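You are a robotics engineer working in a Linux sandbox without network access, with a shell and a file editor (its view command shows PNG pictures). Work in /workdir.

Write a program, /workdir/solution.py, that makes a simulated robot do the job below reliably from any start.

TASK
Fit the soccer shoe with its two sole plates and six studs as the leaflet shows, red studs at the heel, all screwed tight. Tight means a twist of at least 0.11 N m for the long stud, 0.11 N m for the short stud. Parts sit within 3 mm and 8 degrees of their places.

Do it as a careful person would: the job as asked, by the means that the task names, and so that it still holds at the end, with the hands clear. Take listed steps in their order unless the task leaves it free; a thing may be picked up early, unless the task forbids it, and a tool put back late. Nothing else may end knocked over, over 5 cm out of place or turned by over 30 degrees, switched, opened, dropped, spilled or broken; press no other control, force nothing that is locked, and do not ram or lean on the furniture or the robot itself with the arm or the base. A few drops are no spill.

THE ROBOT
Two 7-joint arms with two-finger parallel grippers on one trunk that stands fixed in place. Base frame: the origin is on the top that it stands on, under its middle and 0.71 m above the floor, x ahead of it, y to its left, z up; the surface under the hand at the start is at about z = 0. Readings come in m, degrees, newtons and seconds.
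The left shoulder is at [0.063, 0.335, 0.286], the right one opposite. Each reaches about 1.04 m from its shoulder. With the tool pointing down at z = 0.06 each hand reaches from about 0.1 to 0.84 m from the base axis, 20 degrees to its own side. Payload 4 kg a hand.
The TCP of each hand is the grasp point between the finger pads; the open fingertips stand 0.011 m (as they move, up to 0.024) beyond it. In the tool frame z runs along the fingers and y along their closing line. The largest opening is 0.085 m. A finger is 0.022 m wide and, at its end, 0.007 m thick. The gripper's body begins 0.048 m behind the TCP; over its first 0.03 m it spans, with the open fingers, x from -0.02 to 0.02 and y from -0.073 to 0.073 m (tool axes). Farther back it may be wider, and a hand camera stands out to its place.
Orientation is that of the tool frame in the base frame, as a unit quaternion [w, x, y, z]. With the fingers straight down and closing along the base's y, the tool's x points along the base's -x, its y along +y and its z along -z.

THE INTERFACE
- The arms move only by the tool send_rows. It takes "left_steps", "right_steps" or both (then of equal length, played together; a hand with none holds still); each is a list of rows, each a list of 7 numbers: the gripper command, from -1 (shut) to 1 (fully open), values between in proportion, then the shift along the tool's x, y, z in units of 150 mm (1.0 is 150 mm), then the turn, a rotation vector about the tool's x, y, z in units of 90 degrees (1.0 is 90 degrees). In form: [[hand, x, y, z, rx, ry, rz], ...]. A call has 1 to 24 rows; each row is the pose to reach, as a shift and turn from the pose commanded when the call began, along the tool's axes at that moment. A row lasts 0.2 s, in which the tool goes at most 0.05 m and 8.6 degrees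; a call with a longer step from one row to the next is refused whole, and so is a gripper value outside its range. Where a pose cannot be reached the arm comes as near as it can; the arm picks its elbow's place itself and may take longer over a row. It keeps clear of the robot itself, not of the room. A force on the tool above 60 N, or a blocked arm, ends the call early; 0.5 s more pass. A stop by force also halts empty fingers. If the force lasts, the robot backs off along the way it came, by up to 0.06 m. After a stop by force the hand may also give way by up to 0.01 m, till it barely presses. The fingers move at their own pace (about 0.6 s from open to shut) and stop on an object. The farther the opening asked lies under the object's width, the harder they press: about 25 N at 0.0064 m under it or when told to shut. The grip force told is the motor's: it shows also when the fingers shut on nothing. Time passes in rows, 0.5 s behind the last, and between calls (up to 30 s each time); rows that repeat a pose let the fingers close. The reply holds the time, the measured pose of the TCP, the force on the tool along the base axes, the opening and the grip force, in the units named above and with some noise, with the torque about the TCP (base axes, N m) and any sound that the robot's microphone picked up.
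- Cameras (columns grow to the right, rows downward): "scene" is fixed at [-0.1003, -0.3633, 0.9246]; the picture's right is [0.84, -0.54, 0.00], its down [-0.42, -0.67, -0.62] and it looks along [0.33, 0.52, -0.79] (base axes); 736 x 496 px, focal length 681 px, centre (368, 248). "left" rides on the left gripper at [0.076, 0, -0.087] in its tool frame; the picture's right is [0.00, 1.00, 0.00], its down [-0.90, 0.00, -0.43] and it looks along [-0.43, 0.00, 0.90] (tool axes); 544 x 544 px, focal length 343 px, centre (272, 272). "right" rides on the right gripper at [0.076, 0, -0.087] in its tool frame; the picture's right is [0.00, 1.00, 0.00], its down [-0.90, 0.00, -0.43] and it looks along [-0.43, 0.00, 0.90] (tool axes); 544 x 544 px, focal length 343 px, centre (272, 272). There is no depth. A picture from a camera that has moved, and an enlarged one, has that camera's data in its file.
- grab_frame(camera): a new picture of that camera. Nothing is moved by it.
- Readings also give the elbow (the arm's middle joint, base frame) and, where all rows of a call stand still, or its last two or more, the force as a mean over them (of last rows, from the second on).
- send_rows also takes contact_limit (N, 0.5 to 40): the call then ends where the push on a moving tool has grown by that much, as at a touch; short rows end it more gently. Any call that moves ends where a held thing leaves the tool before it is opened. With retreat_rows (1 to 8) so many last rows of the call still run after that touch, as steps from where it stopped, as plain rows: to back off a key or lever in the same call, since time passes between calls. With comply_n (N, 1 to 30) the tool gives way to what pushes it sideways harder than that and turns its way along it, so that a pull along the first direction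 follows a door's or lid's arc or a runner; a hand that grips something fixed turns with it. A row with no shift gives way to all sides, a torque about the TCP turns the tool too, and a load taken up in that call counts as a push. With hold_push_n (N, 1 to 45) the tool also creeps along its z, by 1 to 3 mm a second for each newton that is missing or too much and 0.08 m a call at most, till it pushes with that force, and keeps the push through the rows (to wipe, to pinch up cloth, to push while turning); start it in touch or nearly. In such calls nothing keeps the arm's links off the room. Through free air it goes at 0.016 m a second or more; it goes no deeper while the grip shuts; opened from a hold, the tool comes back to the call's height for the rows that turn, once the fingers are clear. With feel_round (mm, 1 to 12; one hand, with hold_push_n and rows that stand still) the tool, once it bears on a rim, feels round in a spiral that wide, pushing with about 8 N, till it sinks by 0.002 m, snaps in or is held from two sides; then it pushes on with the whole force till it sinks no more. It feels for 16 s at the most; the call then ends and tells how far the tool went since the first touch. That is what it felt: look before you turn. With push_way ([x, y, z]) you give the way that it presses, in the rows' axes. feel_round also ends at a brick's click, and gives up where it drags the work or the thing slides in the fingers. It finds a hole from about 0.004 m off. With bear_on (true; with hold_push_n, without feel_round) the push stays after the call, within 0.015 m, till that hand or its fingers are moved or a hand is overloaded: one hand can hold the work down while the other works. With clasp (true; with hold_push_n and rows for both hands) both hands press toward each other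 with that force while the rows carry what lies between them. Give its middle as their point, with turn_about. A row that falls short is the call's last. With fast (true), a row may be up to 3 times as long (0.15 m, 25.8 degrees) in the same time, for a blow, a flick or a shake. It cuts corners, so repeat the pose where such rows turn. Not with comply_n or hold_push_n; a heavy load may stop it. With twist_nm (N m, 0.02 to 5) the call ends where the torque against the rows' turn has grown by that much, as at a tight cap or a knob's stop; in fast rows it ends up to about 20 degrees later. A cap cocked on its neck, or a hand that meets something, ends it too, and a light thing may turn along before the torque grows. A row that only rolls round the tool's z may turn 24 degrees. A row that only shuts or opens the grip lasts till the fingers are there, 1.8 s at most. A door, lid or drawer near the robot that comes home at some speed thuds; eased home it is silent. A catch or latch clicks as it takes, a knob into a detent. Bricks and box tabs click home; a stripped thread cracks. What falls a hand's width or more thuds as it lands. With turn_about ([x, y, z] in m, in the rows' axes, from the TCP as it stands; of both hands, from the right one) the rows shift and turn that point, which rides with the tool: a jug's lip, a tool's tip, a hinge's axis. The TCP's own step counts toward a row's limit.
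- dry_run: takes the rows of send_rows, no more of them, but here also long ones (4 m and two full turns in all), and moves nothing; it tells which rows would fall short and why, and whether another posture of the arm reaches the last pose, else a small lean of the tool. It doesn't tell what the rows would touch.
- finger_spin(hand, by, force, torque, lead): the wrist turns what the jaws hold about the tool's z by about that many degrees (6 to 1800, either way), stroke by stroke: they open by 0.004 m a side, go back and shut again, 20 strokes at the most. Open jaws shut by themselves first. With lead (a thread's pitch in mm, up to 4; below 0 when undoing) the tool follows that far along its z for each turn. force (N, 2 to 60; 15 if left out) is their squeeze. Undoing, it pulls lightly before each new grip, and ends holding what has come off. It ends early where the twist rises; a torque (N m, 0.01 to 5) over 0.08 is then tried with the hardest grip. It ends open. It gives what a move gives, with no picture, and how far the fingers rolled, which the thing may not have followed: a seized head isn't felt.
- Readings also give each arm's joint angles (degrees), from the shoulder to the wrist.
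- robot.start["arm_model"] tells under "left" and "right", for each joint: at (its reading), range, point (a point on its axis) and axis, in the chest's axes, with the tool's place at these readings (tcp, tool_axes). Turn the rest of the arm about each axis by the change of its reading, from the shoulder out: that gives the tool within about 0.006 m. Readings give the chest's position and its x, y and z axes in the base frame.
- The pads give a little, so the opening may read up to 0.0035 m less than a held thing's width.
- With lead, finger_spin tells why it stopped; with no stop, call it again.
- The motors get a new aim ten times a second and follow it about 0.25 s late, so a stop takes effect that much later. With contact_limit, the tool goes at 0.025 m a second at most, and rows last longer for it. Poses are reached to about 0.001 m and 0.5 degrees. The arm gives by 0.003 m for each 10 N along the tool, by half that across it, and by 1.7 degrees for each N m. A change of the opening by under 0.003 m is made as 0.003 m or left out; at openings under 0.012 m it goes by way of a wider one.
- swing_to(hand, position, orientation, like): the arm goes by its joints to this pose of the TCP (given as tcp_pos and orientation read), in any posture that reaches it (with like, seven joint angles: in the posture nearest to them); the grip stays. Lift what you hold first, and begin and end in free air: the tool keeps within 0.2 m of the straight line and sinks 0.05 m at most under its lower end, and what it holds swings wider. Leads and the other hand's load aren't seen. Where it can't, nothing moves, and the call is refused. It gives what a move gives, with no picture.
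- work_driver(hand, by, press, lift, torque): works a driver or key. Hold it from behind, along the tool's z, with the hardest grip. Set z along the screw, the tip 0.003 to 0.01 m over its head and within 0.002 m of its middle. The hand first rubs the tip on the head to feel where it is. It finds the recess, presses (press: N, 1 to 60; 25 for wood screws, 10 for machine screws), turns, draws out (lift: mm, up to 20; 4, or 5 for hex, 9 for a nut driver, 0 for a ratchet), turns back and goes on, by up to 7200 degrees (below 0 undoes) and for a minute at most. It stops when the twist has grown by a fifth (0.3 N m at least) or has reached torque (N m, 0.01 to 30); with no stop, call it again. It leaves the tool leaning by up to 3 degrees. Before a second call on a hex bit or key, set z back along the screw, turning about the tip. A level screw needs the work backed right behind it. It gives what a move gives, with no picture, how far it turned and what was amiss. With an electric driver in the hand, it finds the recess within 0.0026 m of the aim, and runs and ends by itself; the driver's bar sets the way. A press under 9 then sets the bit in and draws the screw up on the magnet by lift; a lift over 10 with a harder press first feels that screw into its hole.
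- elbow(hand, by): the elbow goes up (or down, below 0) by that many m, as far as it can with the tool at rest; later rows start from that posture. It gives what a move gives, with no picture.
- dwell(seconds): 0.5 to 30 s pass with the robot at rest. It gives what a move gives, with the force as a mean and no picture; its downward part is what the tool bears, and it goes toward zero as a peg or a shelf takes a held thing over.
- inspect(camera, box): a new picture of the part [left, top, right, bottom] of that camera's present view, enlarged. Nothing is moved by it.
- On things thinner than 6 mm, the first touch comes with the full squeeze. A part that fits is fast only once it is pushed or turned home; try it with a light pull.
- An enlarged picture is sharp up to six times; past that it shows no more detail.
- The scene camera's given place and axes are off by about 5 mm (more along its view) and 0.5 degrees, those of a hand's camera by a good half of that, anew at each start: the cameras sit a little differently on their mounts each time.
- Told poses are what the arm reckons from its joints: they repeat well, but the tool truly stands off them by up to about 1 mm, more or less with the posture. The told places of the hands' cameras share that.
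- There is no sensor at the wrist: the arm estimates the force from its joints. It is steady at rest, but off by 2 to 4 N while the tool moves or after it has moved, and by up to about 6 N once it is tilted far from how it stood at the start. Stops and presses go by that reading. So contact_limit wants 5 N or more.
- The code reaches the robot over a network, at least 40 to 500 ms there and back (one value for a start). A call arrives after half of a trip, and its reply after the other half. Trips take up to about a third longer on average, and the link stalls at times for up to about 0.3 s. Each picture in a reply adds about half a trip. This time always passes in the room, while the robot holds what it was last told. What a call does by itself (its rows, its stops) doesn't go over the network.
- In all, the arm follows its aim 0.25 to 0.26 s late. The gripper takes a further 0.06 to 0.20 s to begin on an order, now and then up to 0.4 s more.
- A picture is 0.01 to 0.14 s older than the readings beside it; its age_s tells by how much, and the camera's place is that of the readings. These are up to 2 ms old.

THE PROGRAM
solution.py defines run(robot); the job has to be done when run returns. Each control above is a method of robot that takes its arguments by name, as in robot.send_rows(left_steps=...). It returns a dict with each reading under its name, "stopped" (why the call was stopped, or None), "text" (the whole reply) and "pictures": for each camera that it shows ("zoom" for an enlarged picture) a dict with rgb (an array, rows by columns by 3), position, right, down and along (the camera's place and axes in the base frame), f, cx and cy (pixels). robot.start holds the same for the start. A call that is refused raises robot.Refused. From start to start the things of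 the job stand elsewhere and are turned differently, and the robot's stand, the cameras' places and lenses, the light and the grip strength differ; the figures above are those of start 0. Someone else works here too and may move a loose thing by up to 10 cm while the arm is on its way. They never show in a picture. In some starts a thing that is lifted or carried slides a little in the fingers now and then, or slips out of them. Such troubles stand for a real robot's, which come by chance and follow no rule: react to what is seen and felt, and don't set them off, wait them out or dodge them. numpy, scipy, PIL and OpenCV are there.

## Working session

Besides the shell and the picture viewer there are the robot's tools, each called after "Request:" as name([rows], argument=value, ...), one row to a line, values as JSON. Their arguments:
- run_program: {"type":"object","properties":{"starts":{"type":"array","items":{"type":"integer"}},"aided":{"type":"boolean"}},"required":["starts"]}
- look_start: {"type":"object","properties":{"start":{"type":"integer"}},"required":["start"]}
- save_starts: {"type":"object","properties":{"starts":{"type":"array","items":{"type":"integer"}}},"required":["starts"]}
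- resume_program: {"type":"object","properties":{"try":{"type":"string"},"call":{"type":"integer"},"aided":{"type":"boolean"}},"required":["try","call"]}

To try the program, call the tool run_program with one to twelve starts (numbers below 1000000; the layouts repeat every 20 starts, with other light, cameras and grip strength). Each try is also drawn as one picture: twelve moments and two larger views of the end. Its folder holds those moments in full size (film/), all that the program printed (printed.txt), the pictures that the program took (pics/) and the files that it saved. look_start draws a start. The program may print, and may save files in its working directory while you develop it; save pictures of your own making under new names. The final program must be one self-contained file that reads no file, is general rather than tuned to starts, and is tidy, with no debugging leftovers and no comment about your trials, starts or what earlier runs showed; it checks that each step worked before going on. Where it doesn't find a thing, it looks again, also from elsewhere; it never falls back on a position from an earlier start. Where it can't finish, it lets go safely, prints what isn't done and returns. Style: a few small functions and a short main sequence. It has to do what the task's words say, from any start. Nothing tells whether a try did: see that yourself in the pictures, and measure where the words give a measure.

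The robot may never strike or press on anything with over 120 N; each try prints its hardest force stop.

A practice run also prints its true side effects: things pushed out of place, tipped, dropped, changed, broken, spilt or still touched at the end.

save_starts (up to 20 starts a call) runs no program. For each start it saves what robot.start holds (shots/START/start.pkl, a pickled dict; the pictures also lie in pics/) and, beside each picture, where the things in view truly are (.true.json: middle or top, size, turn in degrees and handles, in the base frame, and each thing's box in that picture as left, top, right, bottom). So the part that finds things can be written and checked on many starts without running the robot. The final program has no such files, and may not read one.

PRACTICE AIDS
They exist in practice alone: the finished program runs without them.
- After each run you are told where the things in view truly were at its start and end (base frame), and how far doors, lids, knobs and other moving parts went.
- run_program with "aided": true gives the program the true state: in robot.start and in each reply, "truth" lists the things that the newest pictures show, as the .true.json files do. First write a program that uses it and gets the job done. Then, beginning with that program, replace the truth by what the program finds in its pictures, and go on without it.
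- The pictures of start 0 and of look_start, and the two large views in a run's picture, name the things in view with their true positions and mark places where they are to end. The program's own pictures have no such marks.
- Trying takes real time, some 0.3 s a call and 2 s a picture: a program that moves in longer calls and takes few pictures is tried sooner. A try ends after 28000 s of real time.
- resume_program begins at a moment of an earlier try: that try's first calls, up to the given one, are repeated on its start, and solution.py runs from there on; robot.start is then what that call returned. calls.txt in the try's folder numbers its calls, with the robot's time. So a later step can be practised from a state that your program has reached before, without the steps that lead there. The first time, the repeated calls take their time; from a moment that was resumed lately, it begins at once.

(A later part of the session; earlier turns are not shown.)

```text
truly, at the end (base frame, m): heel plate middle [0.294, 0.198, 0.163], turned -90.0 degrees; clamped soccer shoe middle [0.293, 0.101, 0.086], turned -90.0 degrees; forefoot plate middle [0.293, 0.068, 0.163], turned -90.0 degrees; long stud middle [0.274, 0.213, 0.169], turned -148.0 degrees; long stud middle [0.314, 0.213, 0.169], turned -21.0 degrees; short stud middle [0.262, 0.037, 0.167], turned 25.0 degrees; short stud middle [0.324, 0.037, 0.167], turned 57.0 degrees; short stud middle [0.317, 0.097, 0.167], turned -116.0 degrees; short stud middle [0.269, 0.097, 0.167], turned 26.0 degrees; stud leaflet middle [0.561, 0.351, 0.264], turned -94.0 degrees; red t-shirt middle [0.174, 0.779, 0.04], its own corners (two of the hem, then the upper outer ends) [[0.255, 0.734, 0.006], [0.087, 0.709, 0.016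], [0.11, 0.766, 0.005], [0.21, 0.779, 0.005]], the middle of its top edge [0.087, 0.839, 0.01], 19% lying open; shoe box lid middle [0.626, 0.336, 0.125], turned to -0.0 degrees (shut 0.0, open 165.0); front short carton flap middle [0.475, -0.171, 0.145], turned to -0.0 degrees (shut 0.0, open 160.0)
truly, parts that move: front short carton flap turns from 0 (shut) to 160 (open) degrees: -0 at the start, -0 to -0 on the way, -0 at the end; left long carton flap turns from 0 (shut) to 160 (open) degrees: 0 at the start, 0 to 0 on the way, 0 at the end; right long carton flap turns from 0 (shut) to 160 (open) degrees: 0 at the start, 0 to 0 on the way, 0 at the end; shoe box lid turns from 0 (shut) to 165 (open) degrees: -0 at the start, -0 to -0 on the way, -0 at the end
#267 Setback: the grey stud is no longer where it was
#519 The shoe is fitted.

start 15: the program ran to its end; ended at 331 s after 194 calls; force stops 0; side effects: none; picture: runs/020_start15/film.png
truly, at the start (base frame, m): heel plate middle [0.296, 0.237, 0.013], turned -45.0 degrees; clamped soccer shoe middle [0.292, 0.0, 0.086], turned -90.0 degrees; forefoot plate middle [0.263, -0.237, 0.013], turned -179.0 degrees; long stud middle [0.118, 0.068, 0.012], turned 18.0 degrees; long stud middle [0.192, -0.124, 0.016], turned 6.0 degrees; short stud middle [0.193, 0.187, 0.013], turned 96.0 degrees; short stud middle [0.186, 0.016, 0.013], turned 37.0 degrees; short stud middle [0.144, -0.055, 0.013], turned -55.0 degrees; short stud middle [0.111, -0.169, 0.007], turned -102.0 degrees; front short carton flap middle [0.475, -0.271, 0.145], turned to -0.0 degrees (shut 0.0, open 160.0); packing tape middle [0.631, -0.263, 0.147], its own corners [[0.407, -0.238, 0.106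], [0.411, -0.31, 0.106], [0.855, -0.289, 0.106], [0.851, -0.217, 0.106]], 90% lying open; right long carton flap middle [0.634, -0.33, 0.15], turned to 0.0 degrees (shut 0.0, open 160.0); left long carton flap middle [0.628, -0.197, 0.15], turned to 0.0 degrees (shut 0.0, open 160.0); stud leaflet middle [0.544, 0.257, 0.264], turned -92.0 degrees; Tempo Run packing slip middle [0.643, -0.263, 0.126], its own corners [[0.506, -0.374, 0.126], [0.785, -0.367, 0.127], [0.78, -0.151, 0.127], [0.501, -0.158, 0.126]], 100% lying open; shipping carton middle [0.631, -0.263, 0.074], turned -87.0 degrees
truly, at the end (base frame, m): heel plate middle [0.385, 0.145, 0.012], turned 146.0 degrees; clamped soccer shoe middle [0.292, 0.0, 0.086], turned -90.0 degrees; forefoot plate middle [0.263, -0.237, 0.013], turned -179.0 degrees; long stud middle [0.118, 0.068, 0.012], turned 18.0 degrees; long stud middle [0.192, -0.124, 0.016], turned 6.0 degrees; short stud middle [0.193, 0.187, 0.013], turned 96.0 degrees; short stud middle [0.186, 0.016, 0.013], turned 38.0 degrees; short stud middle [0.144, -0.055, 0.013], turned -55.0 degrees; short stud middle [0.111, -0.169, 0.007], turned -102.0 degrees; front short carton flap middle [0.475, -0.271, 0.145], turned to -0.0 degrees (shut 0.0, open 160.0); red t-shirt middle [0.173, 0.679, 0.04], its own corners (two of the hem, then the upper outer ends) [[0.255, 0.634, 0.006], [0.087, 0.61, 0.016], [0.11, 0.666, 0.005], [0.21, 0.679, 0.005]], the middle of its top edge [0.087, 0.739, 0.01], 19% lying open; stud leaflet middle [0.545, 0.255, 0.264], turned -91.0 degrees; right long carton flap middle [0.634, -0.33, 0.15], turned to 0.0 degrees (shut 0.0, open 160.0); packing tape middle [0.631, -0.263, 0.147], its own corners [[0.407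, -0.238, 0.106], [0.411, -0.31, 0.106], [0.855, -0.289, 0.106], [0.851, -0.217, 0.106]], 90% lying open
truly, parts that move: front short carton flap turns from 0 (shut) to 160 (open) degrees: -0 at the start, -0 to -0 on the way, -0 at the end; right long carton flap turns from 0 (shut) to 160 (open) degrees: 0 at the start, 0 to 0 on the way, 0 at the end; left long carton flap turns from 0 (shut) to 160 (open) degrees: 0 at the start, 0 to 0 on the way, 0 at the end; shoe box lid turns from 0 (shut) to 165 (open) degrees: -0 at the start, -0 to -0 on the way, -0 at the end
#58 Setback: the heel plate slipped out of the fingers
#71 Setback: there is no grip on the heel plate within reach
#83 Setback: there is no grip on the heel plate within reach
#111 Setback: there is no grip on the heel plate within reach
#140 Setback: there is no grip on the heel plate within reach
#152 Setback: there is no grip on the heel plate within reach
#164 Setback: there is no grip on the heel plate within reach
#192 Setback: there is no grip on the heel plate within reach
#194 Not done: fitting the heel plate, fitting the forefoot plate, screwing a red stud on post 1, screwing a red stud on post 2, screwing a grey stud on post 3, screwing a grey stud on post 4, screwing a grey stud on post 5, screwing a grey stud on post 6

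start 3: the program ran to its end; ended at 1625 s after 377 calls; force stops 0; side effects: none; picture: runs/020_start3/film.png
truly, at the start (base frame, m): heel plate middle [0.355, 0.159, 0.013], turned -7.0 degrees; clamped soccer shoe middle [0.342, -0.05, 0.086], turned -90.0 degrees; forefoot plate middle [0.337, -0.262, 0.013], turned -90.0 degrees; long stud middle [0.226, 0.077, 0.016], turned -61.0 degrees; long stud middle [0.186, -0.108, 0.016], turned -114.0 degrees; short stud middle [0.22, 0.121, 0.013], turned 93.0 degrees; short stud middle [0.227, -0.001, 0.013], turned 8.0 degrees; short stud middle [0.183, -0.046, 0.013], turned -153.0 degrees; short stud middle [0.113, -0.096, 0.007], turned 136.0 degrees; front short carton flap middle [0.525, -0.321, 0.145], turned to -0.0 degrees (shut 0.0, open 160.0); stud leaflet middle [0.566, 0.202, 0.264], turned -91.0 degrees; left long carton flap middle [0.678, -0.247, 0.15], turned to 0.0 degrees (shut 0.0, open 160.0); shoe box lid middle [0.632, 0.189, 0.125], turned to -0.0 degrees (shut 0.0, open 165.0); packing tape middle [0.681, -0.313, 0.147], its own corners [[0.457, -0.288, 0.106], [0.461, -0.36, 0.106], [0.905, -0.339, 0.106], [0.901, -0.267, 0.106]], 90% lying open; right long carton flap middle [0.684, -0.38, 0.15], turned to 0.0 degrees (shut 0.0, open 160.0); Tempo Run packing slip middle [0.693, -0.313, 0.126], its own corners [[0.556, -0.424, 0.126], [0.835, -0.417, 0.127], [0.83, -0.201, 0.127], [0.551, -0.209, 0.126]], 100% lying open
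truly, at the end (base frame, m): heel plate middle [0.342, 0.05, 0.163], turned -91.0 degrees; clamped soccer shoe middle [0.342, -0.049, 0.086], turned -90.0 degrees; forefoot plate middle [0.342, -0.083, 0.163], turned -90.0 degrees; long stud middle [0.362, 0.063, 0.169], turned 145.0 degrees; long stud middle [0.322, 0.063, 0.169], turned 82.0 degrees; short stud middle [0.366, -0.053, 0.167], turned 139.0 degrees; short stud middle [0.372, -0.113, 0.167], turned 16.0 degrees; short stud middle [0.31, -0.113, 0.167], turned -109.0 degrees; red t-shirt middle [0.224, 0.629, 0.04], its own corners (two of the hem, then the upper outer ends) [[0.305, 0.584, 0.006], [0.137, 0.559, 0.016], [0.16, 0.616, 0.005], [0.26, 0.629, 0.005]], the middle of its top edge [0.137, 0.689, 0.01], 19% lying open; right long carton flap middle [0.684, -0.38, 0.15], turned to 0.0 degrees (shut 0.0, open 160.0); stud leaflet middle [0.582, 0.191, 0.264], turned -91.0 degrees
truly, parts that move: front short carton flap turns from 0 (shut) to 160 (open) degrees: -0 at the start, -0 to -0 on the way, -0 at the end; left long carton flap turns from 0 (shut) to 160 (open) degrees: 0 at the start, 0 to 0 on the way, 0 at the end; shoe box lid turns from 0 (shut) to 165 (open) degrees: -0 at the start, -0 to -0 on the way, -0 at the end; right long carton flap turns from 0 (shut) to 160 (open) degrees: 0 at the start, 0 to 0 on the way, 0 at the end
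#377 The shoe is fitted.

start 4: the program ran to its end; ended at 587 s after 301 calls; force stops 0; side effects: none; picture: runs/020_start4/film.png
truly, at the start (base frame, m): heel plate middle [0.384, 0.328, 0.013], turned -9.0 degrees; clamped soccer shoe middle [0.342, 0.1, 0.086], turned -90.0 degrees; forefoot plate middle [0.336, -0.138, 0.013], turned 40.0 degrees; long stud middle [0.244, 0.164, 0.016], turned 25.0 degrees; long stud middle [0.141, -0.033, 0.01], turned -156.0 degrees; short stud middle [0.239, 0.276, 0.013], turned 85.0 degrees; short stud middle [0.213, 0.118, 0.013], turned -70.0 degrees; short stud middle [0.166, 0.064, 0.007], turned 150.0 degrees; short stud middle [0.232, -0.05, 0.013], turned -90.0 degrees; stud leaflet middle [0.582, 0.355, 0.264], turned -91.0 degrees; front short carton flap middle [0.525, -0.171, 0.145], turned to -0.0 degrees (shut 0.0, open 160.0); shoe box lid middle [0.648, 0.343, 0.125], turned to -0.0 degrees (shut 0.0, open 165.0); left long carton flap middle [0.678, -0.097, 0.15], turned to 0.0 degrees (shut 0.0, open 160.0); cream work board middle [0.302, 0.1, 0.003], turned -90.0 degrees; packing tape middle [0.681, -0.163, 0.147], its own corners [[0.457, -0.138, 0.106], [0.461, -0.21, 0.106], [0.905, -0.189, 0.106], [0.901, -0.117, 0.106]], 90% lying open; shoe box middle [0.647, 0.358, 0.064], turned -89.0 degrees
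truly, at the end (base frame, m): heel plate middle [0.342, 0.197, 0.163], turned -90.0 degrees; clamped soccer shoe middle [0.342, 0.1, 0.086], turned -90.0 degrees; forefoot plate middle [0.157, 0.229, 0.007], turned 48.0 degrees; long stud middle [0.244, 0.164, 0.016], turned 25.0 degrees; long stud middle [0.141, -0.033, 0.01], turned -156.0 degrees; short stud middle [0.239, 0.276, 0.013], turned 85.0 degrees; short stud middle [0.213, 0.118, 0.013], turned -70.0 degrees; short stud middle [0.166, 0.064, 0.007], turned 150.0 degrees; short stud middle [0.232, -0.05, 0.013], turned -90.0 degrees; stud leaflet middle [0.582, 0.355, 0.264], turned -91.0 degrees; red t-shirt middle [0.224, 0.779, 0.04], its own corners (two of the hem, then the upper outer ends) [[0.305, 0.734, 0.006], [0.137, 0.709, 0.016], [0.16, 0.766, 0.005], [0.26, 0.779, 0.005]], the middle of its top edge [0.137, 0.839, 0.01], 19% lying open; shoe box lid middle [0.648, 0.343, 0.125], turned to -0.0 degrees (shut 0.0, open 165.0)
truly, parts that move: front short carton flap turns from 0 (shut) to 160 (open) degrees: -0 at the start, -0 to -0 on the way, -0 at the end; shoe box lid turns from 0 (shut) to 165 (open) degrees: -0 at the start, -0 to -0 on the way, -0 at the end; left long carton flap turns from 0 (shut) to 160 (open) degrees: 0 at the start, 0 to 0 on the way, 0 at the end; right long carton flap turns from 0 (shut) to 160 (open) degrees: 0 at the start, 0 to 0 on the way, 0 at the end
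#86 Setback: the forefoot plate is no longer where it was
#111 Setback: the forefoot plate slipped out of the fingers
#133 Setback: the forefoot plate is no longer where it was
#157 Setback: the forefoot plate was not found
#184 Setback: the fingers did not shut on the forefoot plate
#225 Setback: the fingers did not shut on the forefoot plate
#259 Setback: the fingers did not shut on the forefoot plate
#293 Setback: the fingers did not shut on the forefoot plate
#296 Not done: fitting the forefoot plate, screwing a red stud on post 1, screwing a red stud on post 2, screwing a grey stud on post 3, screwing a grey stud on post 4, screwing a grey stud on post 5, screwing a grey stud on post 6

start 6: the program ran to its end; ended at 1591 s after 380 calls; force stops 0; side effects: none; picture: runs/020_start6/film.png
truly, at the start (base frame, m): heel plate middle [0.32, 0.189, 0.013], turned -77.0 degrees; clamped soccer shoe middle [0.292, -0.05, 0.086], turned -90.0 degrees; forefoot plate middle [0.259, -0.292, 0.013], turned -91.0 degrees; long stud middle [0.158, 0.027, 0.016], turned -63.0 degrees; long stud middle [0.054, -0.114, 0.01], turned -114.0 degrees; short stud middle [0.178, 0.142, 0.013], turned -149.0 degrees; short stud middle [0.192, -0.03, 0.013], turned -90.0 degrees; short stud middle [0.154, -0.073, 0.013], turned 149.0 degrees; front short carton flap middle [0.475, -0.321, 0.145], turned to -0.0 degrees (shut 0.0, open 160.0); stud leaflet middle [0.573, 0.205, 0.264], turned -95.0 degrees; right long carton flap middle [0.634, -0.38, 0.15], turned to 0.0 degrees (shut 0.0, open 160.0); packing tape middle [0.631, -0.313, 0.147], its own corners [[0.407, -0.288, 0.106], [0.411, -0.36, 0.106], [0.855, -0.339, 0.106], [0.851, -0.267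, 0.106]], 90% lying open; shoe box lid middle [0.638, 0.189, 0.125], turned to -0.0 degrees (shut 0.0, open 165.0); Tempo Run packing slip middle [0.643, -0.313, 0.126], its own corners [[0.506, -0.424, 0.126], [0.785, -0.417, 0.127], [0.78, -0.201, 0.127], [0.501, -0.209, 0.126]], 100% lying open; left long carton flap middle [0.628, -0.247, 0.15], turned to 0.0 degrees (shut 0.0, open 160.0); shipping carton middle [0.631, -0.313, 0.074], turned -87.0 degrees
truly, at the end (base frame, m): heel plate middle [0.291, 0.049, 0.163], turned -90.0 degrees; clamped soccer shoe middle [0.292, -0.049, 0.086], turned -90.0 degrees; forefoot plate middle [0.291, -0.083, 0.163], turned -90.0 degrees; long stud middle [0.312, 0.063, 0.169], turned 135.0 degrees; long stud middle [0.272, 0.063, 0.169], turned 92.0 degrees; short stud middle [0.322, -0.113, 0.167], turned -132.0 degrees; short stud middle [0.316, -0.053, 0.167], turned 121.0 degrees; short stud middle [0.268, -0.053, 0.167], turned -10.0 degrees; short stud middle [0.26, -0.113, 0.167], turned -103.0 degrees; red t-shirt middle [0.174, 0.629, 0.04], its own corners (two of the hem, then the upper outer ends) [[0.255, 0.584, 0.006], [0.087, 0.559, 0.016], [0.11, 0.616, 0.005], [0.21, 0.629, 0.005]], the middle of its top edge [0.087, 0.689, 0.01], 19% lying open; right long carton flap middle [0.634, -0.38, 0.15], turned to 0.0 degrees (shut 0.0, open 160.0); packing tape middle [0.631, -0.313, 0.147], its own corners [[0.407, -0.288, 0.106], [0.411, -0.36, 0.106], [0.855, -0.339, 0.106], [0.851, -0.267, 0.106]], 90% lying open; stud leaflet middle [0.592, 0.19, 0.264], turned -94.0 degrees
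truly, parts that move: front short carton flap turns from 0 (shut) to 160 (open) degrees: -0 at the start, -0 to -0 on the way, -0 at the end; right long carton flap turns from 0 (shut) to 160 (open) degrees: 0 at the start, 0 to 0 on the way, 0 at the end; shoe box lid turns from 0 (shut) to 165 (open) degrees: -0 at the start, -0 to -0 on the way, -0 at the end; left long carton flap turns from 0 (shut) to 160 (open) degrees: 0 at the start, 0 to 0 on the way, 0 at the end
#378 The shoe is fitted.

start 9: the program ran to its end; ended at 1866 s after 422 calls; force stops 0; side effects: none; picture: runs/020_start9/film.png
truly, at the start (base frame, m): heel plate middle [0.393, 0.255, 0.013], turned 90.0 degrees; clamped soccer shoe middle [0.342, 0.05, 0.086], turned -90.0 degrees; forefoot plate middle [0.337, -0.162, 0.013], turned -90.0 degrees; long stud middle [0.212, 0.128, 0.016], turned 34.0 degrees; long stud middle [0.207, -0.031, 0.016], turned 151.0 degrees; short stud middle [0.207, 0.224, 0.013], turned 64.0 degrees; short stud middle [0.18, 0.083, 0.013], turned 110.0 degrees; short stud middle [0.178, 0.039, 0.013], turned 62.0 degrees; short stud middle [0.152, -0.1, 0.007], turned 176.0 degrees; stud leaflet middle [0.558, 0.301, 0.264], turned -90.0 degrees; front short carton flap middle [0.525, -0.221, 0.145], turned to -0.0 degrees (shut 0.0, open 160.0); shoe box lid middle [0.624, 0.291, 0.125], turned to -0.0 degrees (shut 0.0, open 165.0); left long carton flap middle [0.678, -0.147, 0.15], turned to 0.0 degrees (shut 0.0, open 160.0); shoe box middle [0.624, 0.305, 0.064], turned -87.0 degrees; cream work board middle [0.302, 0.05, 0.003], turned -90.0 degrees; packing tape middle [0.681, -0.213, 0.147], its own corners [[0.457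, -0.188, 0.106], [0.461, -0.26, 0.106], [0.905, -0.239, 0.106], [0.901, -0.167, 0.106]], 90% lying open
truly, at the end (base frame, m): heel plate middle [0.343, 0.149, 0.163], turned -89.0 degrees; clamped soccer shoe middle [0.343, 0.051, 0.086], turned -90.0 degrees; forefoot plate middle [0.343, 0.017, 0.163], turned -90.0 degrees; long stud middle [0.364, 0.163, 0.169], turned 139.0 degrees; long stud middle [0.324, 0.163, 0.169], turned 0.0 degrees; short stud middle [0.312, -0.013, 0.167], turned -179.0 degrees; short stud middle [0.374, -0.013, 0.167], turned 99.0 degrees; short stud middle [0.367, 0.047, 0.167], turned -100.0 degrees; short stud middle [0.319, 0.047, 0.167], turned -84.0 degrees; stud leaflet middle [0.558, 0.301, 0.264], turned -90.0 degrees; red t-shirt middle [0.224, 0.729, 0.04], its own corners (two of the hem, then the upper outer ends) [[0.305, 0.684, 0.006], [0.137, 0.659, 0.016], [0.16, 0.716, 0.005], [0.26, 0.729, 0.005]], the middle of its top edge [0.137, 0.789, 0.01], 19% lying open; front short carton flap middle [0.525, -0.221, 0.145], turned to -0.0 degrees (shut 0.0, open 160.0); shoe box lid middle [0.624, 0.291, 0.125], turned to -0.0 degrees (shut 0.0, open 165.0)
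truly, parts that move: front short carton flap turns from 0 (shut) to 160 (open) degrees: -0 at the start, -0 to -0 on the way, -0 at the end; shoe box lid turns from 0 (shut) to 165 (open) degrees: -0 at the start, -0 to -0 on the way, -0 at the end; left long carton flap turns from 0 (shut) to 160 (open) degrees: 0 at the start, 0 to 0 on the way, 0 at the end; right long carton flap turns from 0 (shut) to 160 (open) degrees: 0 at the start, 0 to 0 on the way, 0 at the end
#254 Setback: the grey stud is no longer where it was
#422 The shoe is fitted.

start 14: the program ran to its end; ended at 1731 s after 403 calls; force stops 0; side effects: none; picture: runs/020_start14/film.png
truly, at the start (base frame, m): heel plate middle [0.405, 0.161, 0.013], turned 175.0 degrees; clamped soccer shoe middle [0.342, -0.05, 0.086], turned -90.0 degrees; forefoot plate middle [0.337, -0.262, 0.013], turned -90.0 degrees; long stud middle [0.198, 0.052, 0.016], turned 100.0 degrees; long stud middle [0.197, -0.12, 0.016], turned -88.0 degrees; short stud middle [0.193, 0.093, 0.013], turned -42.0 degrees; short stud middle [0.219, 0.007, 0.013], turned -137.0 degrees; short stud middle [0.162, -0.092, 0.007], turned -96.0 degrees; short stud middle [0.184, -0.184, 0.013], turned 30.0 degrees; front short carton flap middle [0.525, -0.321, 0.145], turned to -0.0 degrees (shut 0.0, open 160.0); stud leaflet middle [0.57, 0.205, 0.264], turned -90.0 degrees; packing tape middle [0.681, -0.313, 0.147], its own corners [[0.457, -0.288, 0.106], [0.461, -0.36, 0.106], [0.905, -0.339, 0.106], [0.901, -0.267, 0.106]], 90% lying open; left long carton flap middle [0.678, -0.247, 0.15], turned to 0.0 degrees (shut 0.0, open 160.0); right long carton flap middle [0.684, -0.38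, 0.15], turned to 0.0 degrees (shut 0.0, open 160.0); Tempo Run packing slip middle [0.693, -0.313, 0.126], its own corners [[0.556, -0.424, 0.126], [0.835, -0.417, 0.127], [0.83, -0.201, 0.127], [0.551, -0.209, 0.126]], 100% lying open; cream work board middle [0.302, -0.05, 0.003], turned -90.0 degrees
truly, at the end (base frame, m): heel plate middle [0.345, 0.047, 0.163], turned -90.0 degrees; clamped soccer shoe middle [0.344, -0.05, 0.086], turned -90.0 degrees; forefoot plate middle [0.344, -0.085, 0.163], turned -90.0 degrees; long stud middle [0.324, 0.062, 0.169], turned -68.0 degrees; long stud middle [0.364, 0.061, 0.169], turned 60.0 degrees; short stud middle [0.374, -0.115, 0.167], turned 81.0 degrees; short stud middle [0.368, -0.055, 0.167], turned 42.0 degrees; short stud middle [0.32, -0.054, 0.167], turned 138.0 degrees; short stud middle [0.312, -0.114, 0.167], turned -161.0 degrees; front short carton flap middle [0.525, -0.321, 0.145], turned to -0.0 degrees (shut 0.0, open 160.0); stud leaflet middle [0.583, 0.21, 0.264], turned -84.0 degrees; right long carton flap middle [0.684, -0.38, 0.15], turned to 0.0 degrees (shut 0.0, open 160.0)
truly, parts that move: front short carton flap turns from 0 (shut) to 160 (open) degrees: -0 at the start, -0 to -0 on the way, -0 at the end; left long carton flap turns from 0 (shut) to 160 (open) degrees: 0 at the start, 0 to 0 on the way, 0 at the end; right long carton flap turns from 0 (shut) to 160 (open) degrees: 0 at the start, 0 to 0 on the way, 0 at the end; shoe box lid turns from 0 (shut) to 165 (open) degrees: -0 at the start, -0 to -0 on the way, -0 at the end
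#57 Setback: the heel plate slipped out of the fingers
#403 The shoe is fitted.

start 16: the program ran to its end; ended at 1747 s after 396 calls; force stops 0; side effects: none; picture: runs/020_start16/film.png
truly, at the start (base frame, m): heel plate middle [0.256, 0.221, 0.013], turned -154.0 degrees; clamped soccer shoe middle [0.292, 0.0, 0.086], turned -90.0 degrees; forefoot plate middle [0.27, -0.234, 0.013], turned -37.0 degrees; long stud middle [0.112, 0.111, 0.01], turned 145.0 degrees; long stud middle [0.144, -0.062, 0.016], turned 88.0 degrees; short stud middle [0.162, 0.134, 0.013], turned -50.0 degrees; short stud middle [0.166, 0.02, 0.013], turned 5.0 degrees; short stud middle [0.149, -0.021, 0.013], turned -38.0 degrees; short stud middle [0.164, -0.18, 0.013], turned -126.0 degrees; stud leaflet middle [0.558, 0.247, 0.264], turned -92.0 degrees; front short carton flap middle [0.475, -0.271, 0.145], turned to -0.0 degrees (shut 0.0, open 160.0); shoe box lid middle [0.623, 0.234, 0.125], turned to -0.0 degrees (shut 0.0, open 165.0); cream work board middle [0.252, 0.0, 0.003], turned -90.0 degrees; left long carton flap middle [0.628, -0.197, 0.15], turned to 0.0 degrees (shut 0.0, open 160.0); shoe box middle [0.623, 0.249, 0.064], turned -89.0 degrees; packing tape middle [0.631, -0.263, 0.147], its own corners [[0.407, -0.238, 0.106], [0.411, -0.31, 0.106], [0.855, -0.289, 0.106], [0.851, -0.217, 0.106]], 90% lying open
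truly, at the end (base frame, m): heel plate middle [0.291, 0.099, 0.163], turned -91.0 degrees; clamped soccer shoe middle [0.291, 0.001, 0.086], turned -90.0 degrees; forefoot plate middle [0.291, -0.033, 0.163], turned -89.0 degrees; long stud middle [0.271, 0.113, 0.169], turned -64.0 degrees; short stud middle [0.26, -0.063, 0.167], turned -24.0 degrees; short stud middle [0.315, -0.003, 0.167], turned -172.0 degrees; short stud middle [0.322, -0.063, 0.167], turned -9.0 degrees; short stud middle [0.267, -0.003, 0.167], turned 83.0 degrees; front short carton flap middle [0.475, -0.271, 0.145], turned to -0.0 degrees (shut 0.0, open 160.0); red t-shirt middle [0.174, 0.679, 0.04], its own corners (two of the hem, then the upper outer ends) [[0.255, 0.634, 0.006], [0.087, 0.609, 0.016], [0.11, 0.666, 0.005], [0.21, 0.679, 0.005]], the middle of its top edge [0.087, 0.739, 0.01], 19% lying open; stud leaflet middle [0.558, 0.247, 0.264], turned -92.0 degrees; right long carton flap middle [0.634, -0.33, 0.15], turned to 0.0 degrees (shut 0.0, open 160.0); packing tape middle [0.631, -0.263, 0.147], its own corners [[0.407, -0.238, 0.106], [0.411, -0.31, 0.106], [0.855, -0.289, 0.106], [0.851, -0.217, 0.106]], 90% lying open
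truly, parts that move: front short carton flap turns from 0 (shut) to 160 (open) degrees: -0 at the start, -0 to -0 on the way, -0 at the end; shoe box lid turns from 0 (shut) to 165 (open) degrees: -0 at the start, -0 to -0 on the way, -0 at the end; left long carton flap turns from 0 (shut) to 160 (open) degrees: 0 at the start, 0 to 0 on the way, 0 at the end; right long carton flap turns from 0 (shut) to 160 (open) degrees: 0 at the start, 0 to 0 on the way, 0 at the end
#52 Setback: the heel plate is no longer where it was
#396 The shoe is fitted.

start 18: the program ran to its end; ended at 1966 s after 531 calls; force stops 0; side effects: none; picture: runs/020_start18/film.png
truly, at the start (base frame, m): heel plate middle [0.304, 0.279, 0.013], turned 57.0 degrees; clamped soccer shoe middle [0.292, 0.05, 0.086], turned -90.0 degrees; forefoot plate middle [0.269, -0.187, 0.013], turned -17.0 degrees; long stud middle [0.144, 0.158, 0.016], turned 45.0 degrees; long stud middle [0.139, -0.038, 0.016], turned 84.0 degrees; short stud middle [0.158, 0.21, 0.013], turned 115.0 degrees; short stud middle [0.179, 0.12, 0.013], turned -143.0 degrees; short stud middle [0.11, 0.008, 0.007], turned 55.0 degrees; short stud middle [0.167, -0.12, 0.013], turned 163.0 degrees; front short carton flap middle [0.475, -0.221, 0.145], turned to -0.0 degrees (shut 0.0, open 160.0); left long carton flap middle [0.628, -0.147, 0.15], turned to 0.0 degrees (shut 0.0, open 160.0); packing tape middle [0.631, -0.213, 0.147], its own corners [[0.407, -0.188, 0.106], [0.411, -0.26, 0.106], [0.855, -0.239, 0.106], [0.851, -0.167, 0.106]], 90% lying open; stud leaflet middle [0.517, 0.297, 0.264], turned -90.0 degrees; right long carton flap middle [0.634, -0.28, 0.15],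 turned to 0.0 degrees (shut 0.0, open 160.0); Tempo Run packing slip middle [0.643, -0.213, 0.126], its own corners [[0.506, -0.324, 0.126], [0.785, -0.317, 0.127], [0.78, -0.101, 0.127], [0.501, -0.109, 0.126]], 100% lying open; shipping carton middle [0.631, -0.213, 0.074], turned -87.0 degrees
truly, at the end (base frame, m): heel plate middle [0.292, 0.15, 0.163], turned -90.0 degrees; clamped soccer shoe middle [0.292, 0.052, 0.086], turned -90.0 degrees; forefoot plate middle [0.292, 0.018, 0.163], turned -90.0 degrees; long stud middle [0.273, 0.164, 0.169], turned -173.0 degrees; long stud middle [0.313, 0.164, 0.169], turned -101.0 degrees; short stud middle [0.323, -0.012, 0.167], turned -148.0 degrees; short stud middle [0.261, -0.012, 0.167], turned -113.0 degrees; short stud middle [0.268, 0.048, 0.167], turned 134.0 degrees; short stud middle [0.316, 0.048, 0.167], turned -1.0 degrees; stud leaflet middle [0.517, 0.297, 0.264], turned -90.0 degrees; red t-shirt middle [0.174, 0.729, 0.04], its own corners (two of the hem, then the upper outer ends) [[0.255, 0.684, 0.006], [0.087, 0.659, 0.016], [0.11, 0.716, 0.005], [0.21, 0.729, 0.005]], the middle of its top edge [0.087, 0.789, 0.01], 19% lying open; shoe box lid middle [0.582, 0.286, 0.125], turned to -0.0 degrees (shut 0.0, open 165.0); right long carton flap middle [0.634, -0.28, 0.15], turned to 0.0 degrees (shut 0.0, open 160.0)
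truly, parts that move: front short carton flap turns from 0 (shut) to 160 (open) degrees: -0 at the start, -0 to -0 on the way, -0 at the end; left long carton flap turns from 0 (shut) to 160 (open) degrees: 0 at the start, 0 to 0 on the way, 0 at the end; right long carton flap turns from 0 (shut) to 160 (open) degrees: 0 at the start, 0 to 0 on the way, 0 at the end; shoe box lid turns from 0 (shut) to 165 (open) degrees: -0 at the start, -0 to -0 on the way, -0 at the end
#163 Setback: the red stud is no longer where it was
#289 Setback: the grey stud is no longer where it was
#529 The shoe is fitted.
```

```bash
cd /workdir && for s in 8 15 4 14; do echo "=== $s"; grep -n -m1 "locate_board" runs/020_start$s/log.txt; awk '/locate_board/{f=1} f' runs/020_start$s/log.txt | cut -c1-230 | head -42; done
```

```text
=== 8
4:#38 ==== [71.3] locate_board [] True
#38 ==== [71.3] locate_board [] True
#48 locate_plate heel plate ag=1.00 [381.5 233.4   5.1] tilt 0 
#48 LOCATED heel plate [381.3 232.2   6. ] tilt 0 ('heel plate', [0.382, 0.232, 0.013], 0)
#52 plan grip on the heel plate 8.4 left True [373.  254.7  71.2] yaw 20 lean 0
#53 pick heel plate ag=0.90 [381.8 231.8   6. ] tilt 0 d=[ 0.5 -0.4  0. ] turn=[0.1 0.  0. ]
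#55 [113.4] pick l p=[373.9 254.1  36.3] F=[0.1, -0.6, 1.3] w=23.8 q7=144.8  
#58 [117.0] rise l p=[373.1 255.  249.9] F=[2.1, 0.6, 0.0] w=0.0 q7=146.6 stopped in row 5 (left hand): the held thing left the tool; the commanded pose is now the measured one ['heard: thud']
Setback: the heel plate slipped out of the fingers
#73 locate_plate heel plate ag=0.57 [291.9 133.7  -3.9] tilt 8 
#83 locate_plate heel plate ag=0.91 [293.4 136.5  24.1] tilt 23 
#83 LOCATED heel plate [295.1 135.6  21.4] tilt 23 ('heel plate', [0.296, 0.135, 0.018], 159)
Setback: there is no grip on the heel plate within reach
#97 locate_plate heel plate ag=0.56 [292.1 133.3  -3.5] tilt 10 
#107 locate_plate heel plate ag=0.91 [293.5 136.4  24.3] tilt 23 
#107 LOCATED heel plate [295.2 135.4  21.5] tilt 23 ('heel plate', [0.296, 0.135, 0.018], 159)
Setback: there is no grip on the heel plate within reach
#119 locate_plate heel plate ag=0.72 [293.7 134.9  13.8] tilt 19 
#119 LOCATED heel plate [295.3 136.2  19.5] tilt 19 ('heel plate', [0.296, 0.135, 0.018], 159)
Setback: there is no grip on the heel plate within reach
#133 locate_plate heel plate ag=0.55 [291.7 134.1  -4.5] tilt 8 
#143 locate_plate heel plate ag=0.90 [293.4 136.4  24.2] tilt 23 
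#143 LOCATED heel plate [295.1 135.4  21.5] tilt 23 ('heel plate', [0.296, 0.135, 0.018], 159)
Setback: there is no grip on the heel plate within reach
#155 locate_plate heel plate ag=0.73 [294.2 134.8  13.8] tilt 19 
#155 LOCATED heel plate [295.4 136.2  19.5] tilt 19 ('heel plate', [0.296, 0.135, 0.018], 159)
Setback: there is no grip on the heel plate within reach
#169 locate_plate heel plate ag=0.57 [291.8 134.1  -4.3] tilt 9 
#179 locate_plate heel plate ag=0.76 [293.6 136.4  24.7] tilt 21 
#179 LOCATED heel plate [295.  135.4  20.5] tilt 21 ('heel plate', [0.296, 0.135, 0.018], 159)
Setback: there is no grip on the heel plate within reach
#193 locate_plate heel plate ag=0.57 [292.1 134.1  -3.8] tilt 9 
#203 locate_plate heel plate ag=0.91 [293.6 136.5  23.7] tilt 23 
#203 LOCATED heel plate [295.2 135.5  21.3] tilt 23 ('heel plate', [0.296, 0.135, 0.018], 159)
Setback: there is no grip on the heel plate within reach
#203 ==== [346.7] fit_plate ['heel plate'] False
#205 ==== [352.6] stand_back [] True
Not done: fitting the heel plate, fitting the forefoot plate, screwing a red stud on post 1, screwing a red stud on post 2, screwing a grey stud on post 3, screwing a grey stud on post 4, screwing a grey stud on post 5, screwing a
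=== 15
4:#38 ==== [76.1] locate_board [] True
#38 ==== [76.1] locate_board [] True
#47 locate_plate heel plate ag=1.00 [295.4 238.2   4.1] tilt 0 
#47 LOCATED heel plate [294.8 237.7   6. ] tilt 0 ('heel plate', [0.296, 0.237, 0.013], 0)
#51 plan grip on the heel plate 11.6 right True [310.  218.8  72.2] yaw -135 lean -6
#52 pick heel plate ag=0.88 [295.9 238.4   6. ] tilt 1 d=[1.1 0.8 0. ] turn=[ 0.9 -0.  -0.1]
#54 [102.1] pick r p=[310.5 220.1  37. ] F=[-0.1, 0.3, -0.3] w=24.0 q7=-25.3  
Setback: the heel plate slipped out of the fingers
#71 locate_plate heel plate ag=0.63 [384.2 147.2  11.6] tilt 10 
#71 LOCATED heel plate [384.3 146.4   2.3] tilt 10 ('heel plate', [0.385, 0.145, 0.012], 7)
Setback: there is no grip on the heel plate within reach
#83 locate_plate heel plate ag=0.61 [384.  148.1  13.7] tilt 12 
#83 LOCATED heel plate [384.7 146.5   1.3] tilt 12 ('heel plate', [0.385, 0.145, 0.012], 7)
Setback: there is no grip on the heel plate within reach
#94 locate_plate heel plate ag=0.50 [382.7 149.1  19. ] tilt 16 
#111 locate_plate heel plate ag=0.95 [385.1 145.    4.3] tilt 9 
#111 LOCATED heel plate [384.9 146.1   6.2] tilt 9 ('heel plate', [0.385, 0.145, 0.012], 7)
Setback: there is no grip on the heel plate within reach
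#123 locate_plate heel plate ag=0.60 [384.3 147.7  13.7] tilt 11 
#140 locate_plate heel plate ag=0.95 [385.2 144.9   5. ] tilt 9 
#140 LOCATED heel plate [384.9 146.2   6.2] tilt 9 ('heel plate', [0.385, 0.145, 0.012], 7)
Setback: there is no grip on the heel plate within reach
#152 locate_plate heel plate ag=0.77 [385.9 144.9   3.8] tilt 9 
#152 LOCATED heel plate [383.9 145.7   6.5] tilt 9 ('heel plate', [0.385, 0.145, 0.012], 7)
Setback: there is no grip on the heel plate within reach
#164 locate_plate heel plate ag=0.62 [384.  148.1  14.2] tilt 12 
#164 LOCATED heel plate [384.7 146.5   1.6] tilt 12 ('heel plate', [0.385, 0.145, 0.012], 7)
Setback: there is no grip on the heel plate within reach
#175 locate_plate heel plate ag=0.52 [383.2 149.4  20.1] tilt 17 
#192 locate_plate heel plate ag=0.96 [385.3 145.    5.2] tilt 9 
#192 LOCATED heel plate [384.8 146.2   6.1] tilt 9 ('heel plate', [0.385, 0.145, 0.012], 7)
Setback: there is no grip on the heel plate within reach
#192 ==== [324.6] fit_plate ['heel plate'] False
#194 ==== [330.9] stand_back [] True
Not done: fitting the heel plate, fitting the forefoot plate, screwing a red stud on post 1, screwing a red stud on post 2, screwing a grey stud on post 3, screwing a grey stud on post 4, screwing a grey stud on post 5, screwing a
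=== 4
4:#38 ==== [82.9] locate_board [] True
#38 ==== [82.9] locate_board [] True
#48 locate_plate heel plate ag=0.99 [384.6 327.8   4.2] tilt 0 
#48 LOCATED heel plate [384.2 328.6   6. ] tilt 0 ('heel plate', [0.384, 0.328, 0.013], 0)
#52 plan grip on the heel plate 2.1 left True [402.9 325.5  72.7] yaw -9 lean 12
#53 pick heel plate ag=0.85 [383.3 328.5   6. ] tilt 0 d=[-0.9 -0.1  0. ] turn=[-0.1 -0.1 -0.1]
#55 [117.6] pick l p=[403.3 325.7  37.3] F=[0.6, 0.4, 0.1] w=31.7 q7=-81.3  
#62 check_load heel plate ag=0.89 [343.3 198.4 199.9] tilt 0 d=[ 0.4 -0.3 -0. ] turn=[ 0.  -0.  -0.3]  ev 54/55 held [25.2  0.7 27.6]
#64 check_load heel plate ag=0.91 [343.  198.9 177.3] tilt 0 d=[-0. -0. -0.] turn=[ 0. -0.  0.]  ev 55/55 held [25.1  0.6 27.6]
#66 check_load heel plate ag=0.92 [342.9 197.4 170.9] tilt 1 d=[-0.1 -0.  -0. ] turn=[ 0.  -0.  -0.1]  ev 56/53 held [25.1  0.6 27.6]
#68 [136.9] lower_plate l p=[342.1 179.2 187.9] F=[0.2, 1.0, 0.3] w=22.1 q7=-96.6 stopped in row 11 (left hand): the force on the tool changed by as much as was asked; the commanded pose now l 
#71 lay_plate heel plate ag=0.92 [342.4 198.6 156.8] tilt 1 d=[-0.2  0.3  1.5] turn=[-0.1  0.6  0.3]
#71 ==== [139.1] fit_plate ['heel plate'] True
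#81 locate_plate forefoot plate ag=0.98 [ 337.4 -137.4    5.6] tilt 0 
#81 LOCATED forefoot plate [ 337.1 -137.7    6. ] tilt 0 ('forefoot plate', [0.336, -0.138, 0.013], 0)
#85 plan grip on the forefoot plate 12.5 left True [ 337.1 -137.7   71.2] yaw -140 lean 0
#86 pick forefoot plate ag=0.19 [ 333.8 -141.2    6. ] tilt 0 d=[-3.3 -3.4  0. ] turn=[ 0.   0.1 -0. ]
Setback: the forefoot plate is no longer where it was
#100 locate_plate forefoot plate ag=0.96 [368.2 -90.3   5.8] tilt 1 
#100 LOCATED forefoot plate [367.4 -88.7   6. ] tilt 0 ('forefoot plate', [0.367, -0.089, 0.013], 0)
#104 plan grip on the forefoot plate -2.1 left True [359.8 -94.9  73.6] yaw 40 lean 24
#105 pick forefoot plate ag=0.79 [365.5 -89.5   6. ] tilt 0 d=[-1.9 -0.9  0. ] turn=[ 0.1 -0.1 -0.1]
#107 [191.9] pick l p=[356.8 -96.2  38.6] F=[1.2, 0.0, 1.0] w=24.3 q7=53.4  
#110 REFUSED swing_to it found no way there; nothing moved
Setback: the forefoot plate slipped out of the fingers
#127 locate_plate forefoot plate ag=0.63 [157.2 232.2  19.9] tilt 5 
#127 LOCATED forefoot plate [156.7 231.1   4. ] tilt 5 ('forefoot plate', [0.157, 0.229, 0.007], 180)
#132 plan grip on the forefoot plate 6.5 right True [158.5 233.   68.8] yaw -222 lean 0
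#133 pick forefoot plate ag=0.44 [154.6 229.1   4. ] tilt 5 d=[-2.1 -2.   0. ] turn=[ 0.1 -0.1  0. ]
Setback: the forefoot plate is no longer where it was
Setback: the forefoot plate was not found
#166 REFUSED swing_to it found no way there; nothing moved
#167 REFUSED swing_to it found no way there; nothing moved
#168 REFUSED swing_to it found no way there; nothing moved
#169 REFUSED swing_to it found no way there; nothing moved
#174 locate_plate forefoot plate ag=0.71 [154.9 230.9  19.2] tilt 2 
#174 LOCATED forefoot plate [155.3 229.8   9. ] tilt 0 ('forefoot plate', [0.157, 0.229, 0.007], 180)
#179 plan grip on the forefoot plate 3.8 right True [160.9 224.9  76.2] yaw -42 lean -18
#180 pick forefoot plate ag=0.64 [156.8 228.9   9. ] tilt 0 d=[ 1.4 -0.9  0. ] turn=[-0.1  0.  -0. ]
#182 [352.2] pick r p=[162.3 223.6  40.6] F=[0.9, 2.8, 0.4] w=32.3 q7=84.6  
Setback: the fingers did not shut on the forefoot plate
#202 locate_plate forefoot plate ag=0.58 [158.2 232.7  21.4] tilt 6 
#215 locate_plate forefoot plate ag=0.85 [161.2 232.6  17.4] tilt 4 
=== 14
4:#38 ==== [75.8] locate_board [] True
#38 ==== [75.8] locate_board [] True
#47 locate_plate heel plate ag=0.78 [406.2 161.2  13.3] tilt 6 
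#47 LOCATED heel plate [405.9 159.9   3.8] tilt 6 ('heel plate', [0.405, 0.161, 0.013], 0)
#51 plan grip on the heel plate 10.9 right True [381.  161.1  69.3] yaw -94 lean 0
#52 pick heel plate ag=0.52 [405.6 161.6   3.8] tilt 6 d=[-0.3  1.7  0. ] turn=[ 0.  -0.1 -0.2]
#54 [104.1] pick r p=[380.8 162.8  34.8] F=[-0.6, -1.0, 1.7] w=24.8 q7=25.9  
#57 [107.9] rise r p=[381.1 162.6 195.5] F=[-0.7, -0.2, 1.5] w=0.0 q7=26.3 stopped in row 4 (right hand): the held thing left the tool; the commanded pose is now the measured one 
Setback: the heel plate slipped out of the fingers
#71 locate_plate heel plate ag=0.83 [407.5 160.   12. ] tilt 5 
#71 LOCATED heel plate [407.2 159.9   4.3] tilt 5 ('heel plate', [0.406, 0.161, 0.013], 0)
#76 plan grip on the heel plate 6.3 left True [382.2 160.9  69.9] yaw -93 lean 1
#77 pick heel plate ag=0.58 [406.1 158.4   4.3] tilt 5 d=[-1.1 -1.4  0. ] turn=[0.7 0.2 0.6]
#79 [145.3] pick l p=[381.1 160.   35.3] F=[0.7, -0.2, 1.1] w=23.6 q7=-113.9  
#86 check_load heel plate ag=0.81 [339.1  47.8 204.6] tilt 5 d=[-2.6 -0.3  2.6] turn=[ 4.1 -2.2 -1. ] SLID ev 50/50 held [ 4.  23.7 28.1]
#88 check_load heel plate ag=0.75 [343.   46.5 177.7] tilt 0 d=[0.1 0.1 0. ] turn=[ 0.   0.  -0.2]  ev 45/45 held [ 3.9 23.7 28.1]
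#90 check_load heel plate ag=0.79 [341.6  47.8 172. ] tilt 0 d=[-0.  0.  0.] turn=[ 0.  0. -0.]  ev 45/45 held [ 3.9 23.8 28.1]
#92 [172.3] lower_plate l p=[345.   22.5 184.9] F=[1.6, -0.9, 2.1] w=13.9 q7=128.9 stopped in row 11 (left hand): the force on the tool changed by as much as was asked; the commanded pose now l 
#95 lay_plate heel plate ag=0.89 [341.6  47.  157.7] tilt 0 d=[-0.2 -0.2  1.8] turn=[ 0.3 -0.2  0.6]
#95 ==== [174.8] fit_plate ['heel plate'] True
#106 locate_plate forefoot plate ag=0.99 [ 336.9 -262.9    5.4] tilt 0 
#106 LOCATED forefoot plate [ 337.9 -262.5    6. ] tilt 0 ('forefoot plate', [0.337, -0.262, 0.013], 0)
#111 plan grip on the forefoot plate 9.0 left True [ 337.9 -262.5   71.2] yaw -270 lean 0
#112 pick forefoot plate ag=0.75 [ 336.3 -262.6    6. ] tilt 0 d=[-1.6 -0.1  0. ] turn=[ 0.1 -0.1 -0.3]
#114 [217.5] pick l p=[ 336.5 -262.6   36.1] F=[1.0, -0.9, 0.7] w=23.9 q7=24.4  
#121 check_load forefoot plate ag=0.82 [343.  -85.4 200.7] tilt 0 d=[ 0.4 -0.2  0. ] turn=[0.  0.  0.1]  ev 58/59 held [-0.2 -0.4 29.7]
#123 check_load forefoot plate ag=0.82 [341.8 -84.3 178.4] tilt 0 d=[-0.  -0.1  0. ] turn=[0.  0.  0.1]  ev 57/56 held [-0.2 -0.4 29.7]
#125 check_load forefoot plate ag=0.81 [340.7 -84.9 172. ] tilt 0 d=[-0.  0.  0.] turn=[ 0.  0. -0.]  ev 55/55 held [-0.2 -0.4 29.7]
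#127 [234.9] lower_plate l p=[341.8 -85.6 185.6] F=[0.4, -0.4, -0.4] w=13.9 q7=33.2 stopped in row 12 (left hand): the force on the tool changed by as much as was asked; the commanded pose now l 
#130 lay_plate forefoot plate ag=0.74 [342.5 -85.1 156. ] tilt 1 d=[ 0.9 -0.3  0.1] turn=[0.1 0.6 0. ]
#130 ==== [237.1] fit_plate ['forefoot plate'] True
#138 find_stud red stud ag=0.98 [198.2  51.1  12. ] tilt 0 
#138 LOCATED red stud [198.2  51.3  11. ] tilt 0 ('long stud', [0.198, 0.052, 0.016], 0)
#142 plan grip on the red stud 96.0 left True [198.2  51.3  67.1] yaw 60 lean 0
#143 pick red stud ag=0.96 [197.4  51.9  11. ] tilt 0 d=[-0.8  0.6  0. ] turn=[-0.   0.1  0. ]
#145 [264.6] pick l p=[197.2  51.8  32.6] F=[0.5, -1.3, 1.3] w=27.6 q7=53.0  
#153 check_load red stud ag=0.98 [321.8  60.2 197. ] tilt 0 d=[ 0.  -0.1 -0. ] turn=[-0.  0.  0.]  ev 38/39 held [-0.1  0.  20.7]
#153 aim_at_post post ag=0.87 [321.8  61.4 155.9] tilt 0 d=[-0.   0.1  0. ]
#154 [282.9] catch_thread l p=[321.9  61.5 195.7] F=[1.0, -0.3, -0.5] w=18.0 q7=-126.5  
#155 [284.7] catch_thread l p=[321.6  61.9 190.3] F=[0.1, 0.1, -0.2] w=17.7 q7=-126.0 stopped in row 5 (left hand): the force on the tool changed by as much as was asked; the commanded pose now li 
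#156 [290.5] catch_thread l p=[321.5  60.8 190. ] F=[-0.6, 1.7, 4.7] w=17.7 q7=46.3  
#157 [292.9] catch_thread l p=[321.5  61.1 189.9] F=[0.3, 0.3, 3.9] w=17.7 q7=100.5  
#158 [295.3] stands_pull l p=[321.5  61.1 189.9] F=[1.0, -1.0, -1.3] w=17.7 q7=100.4 stopped in row 7 (left hand): the force on the tool changed by as much as was asked; the commanded pose now li 
```

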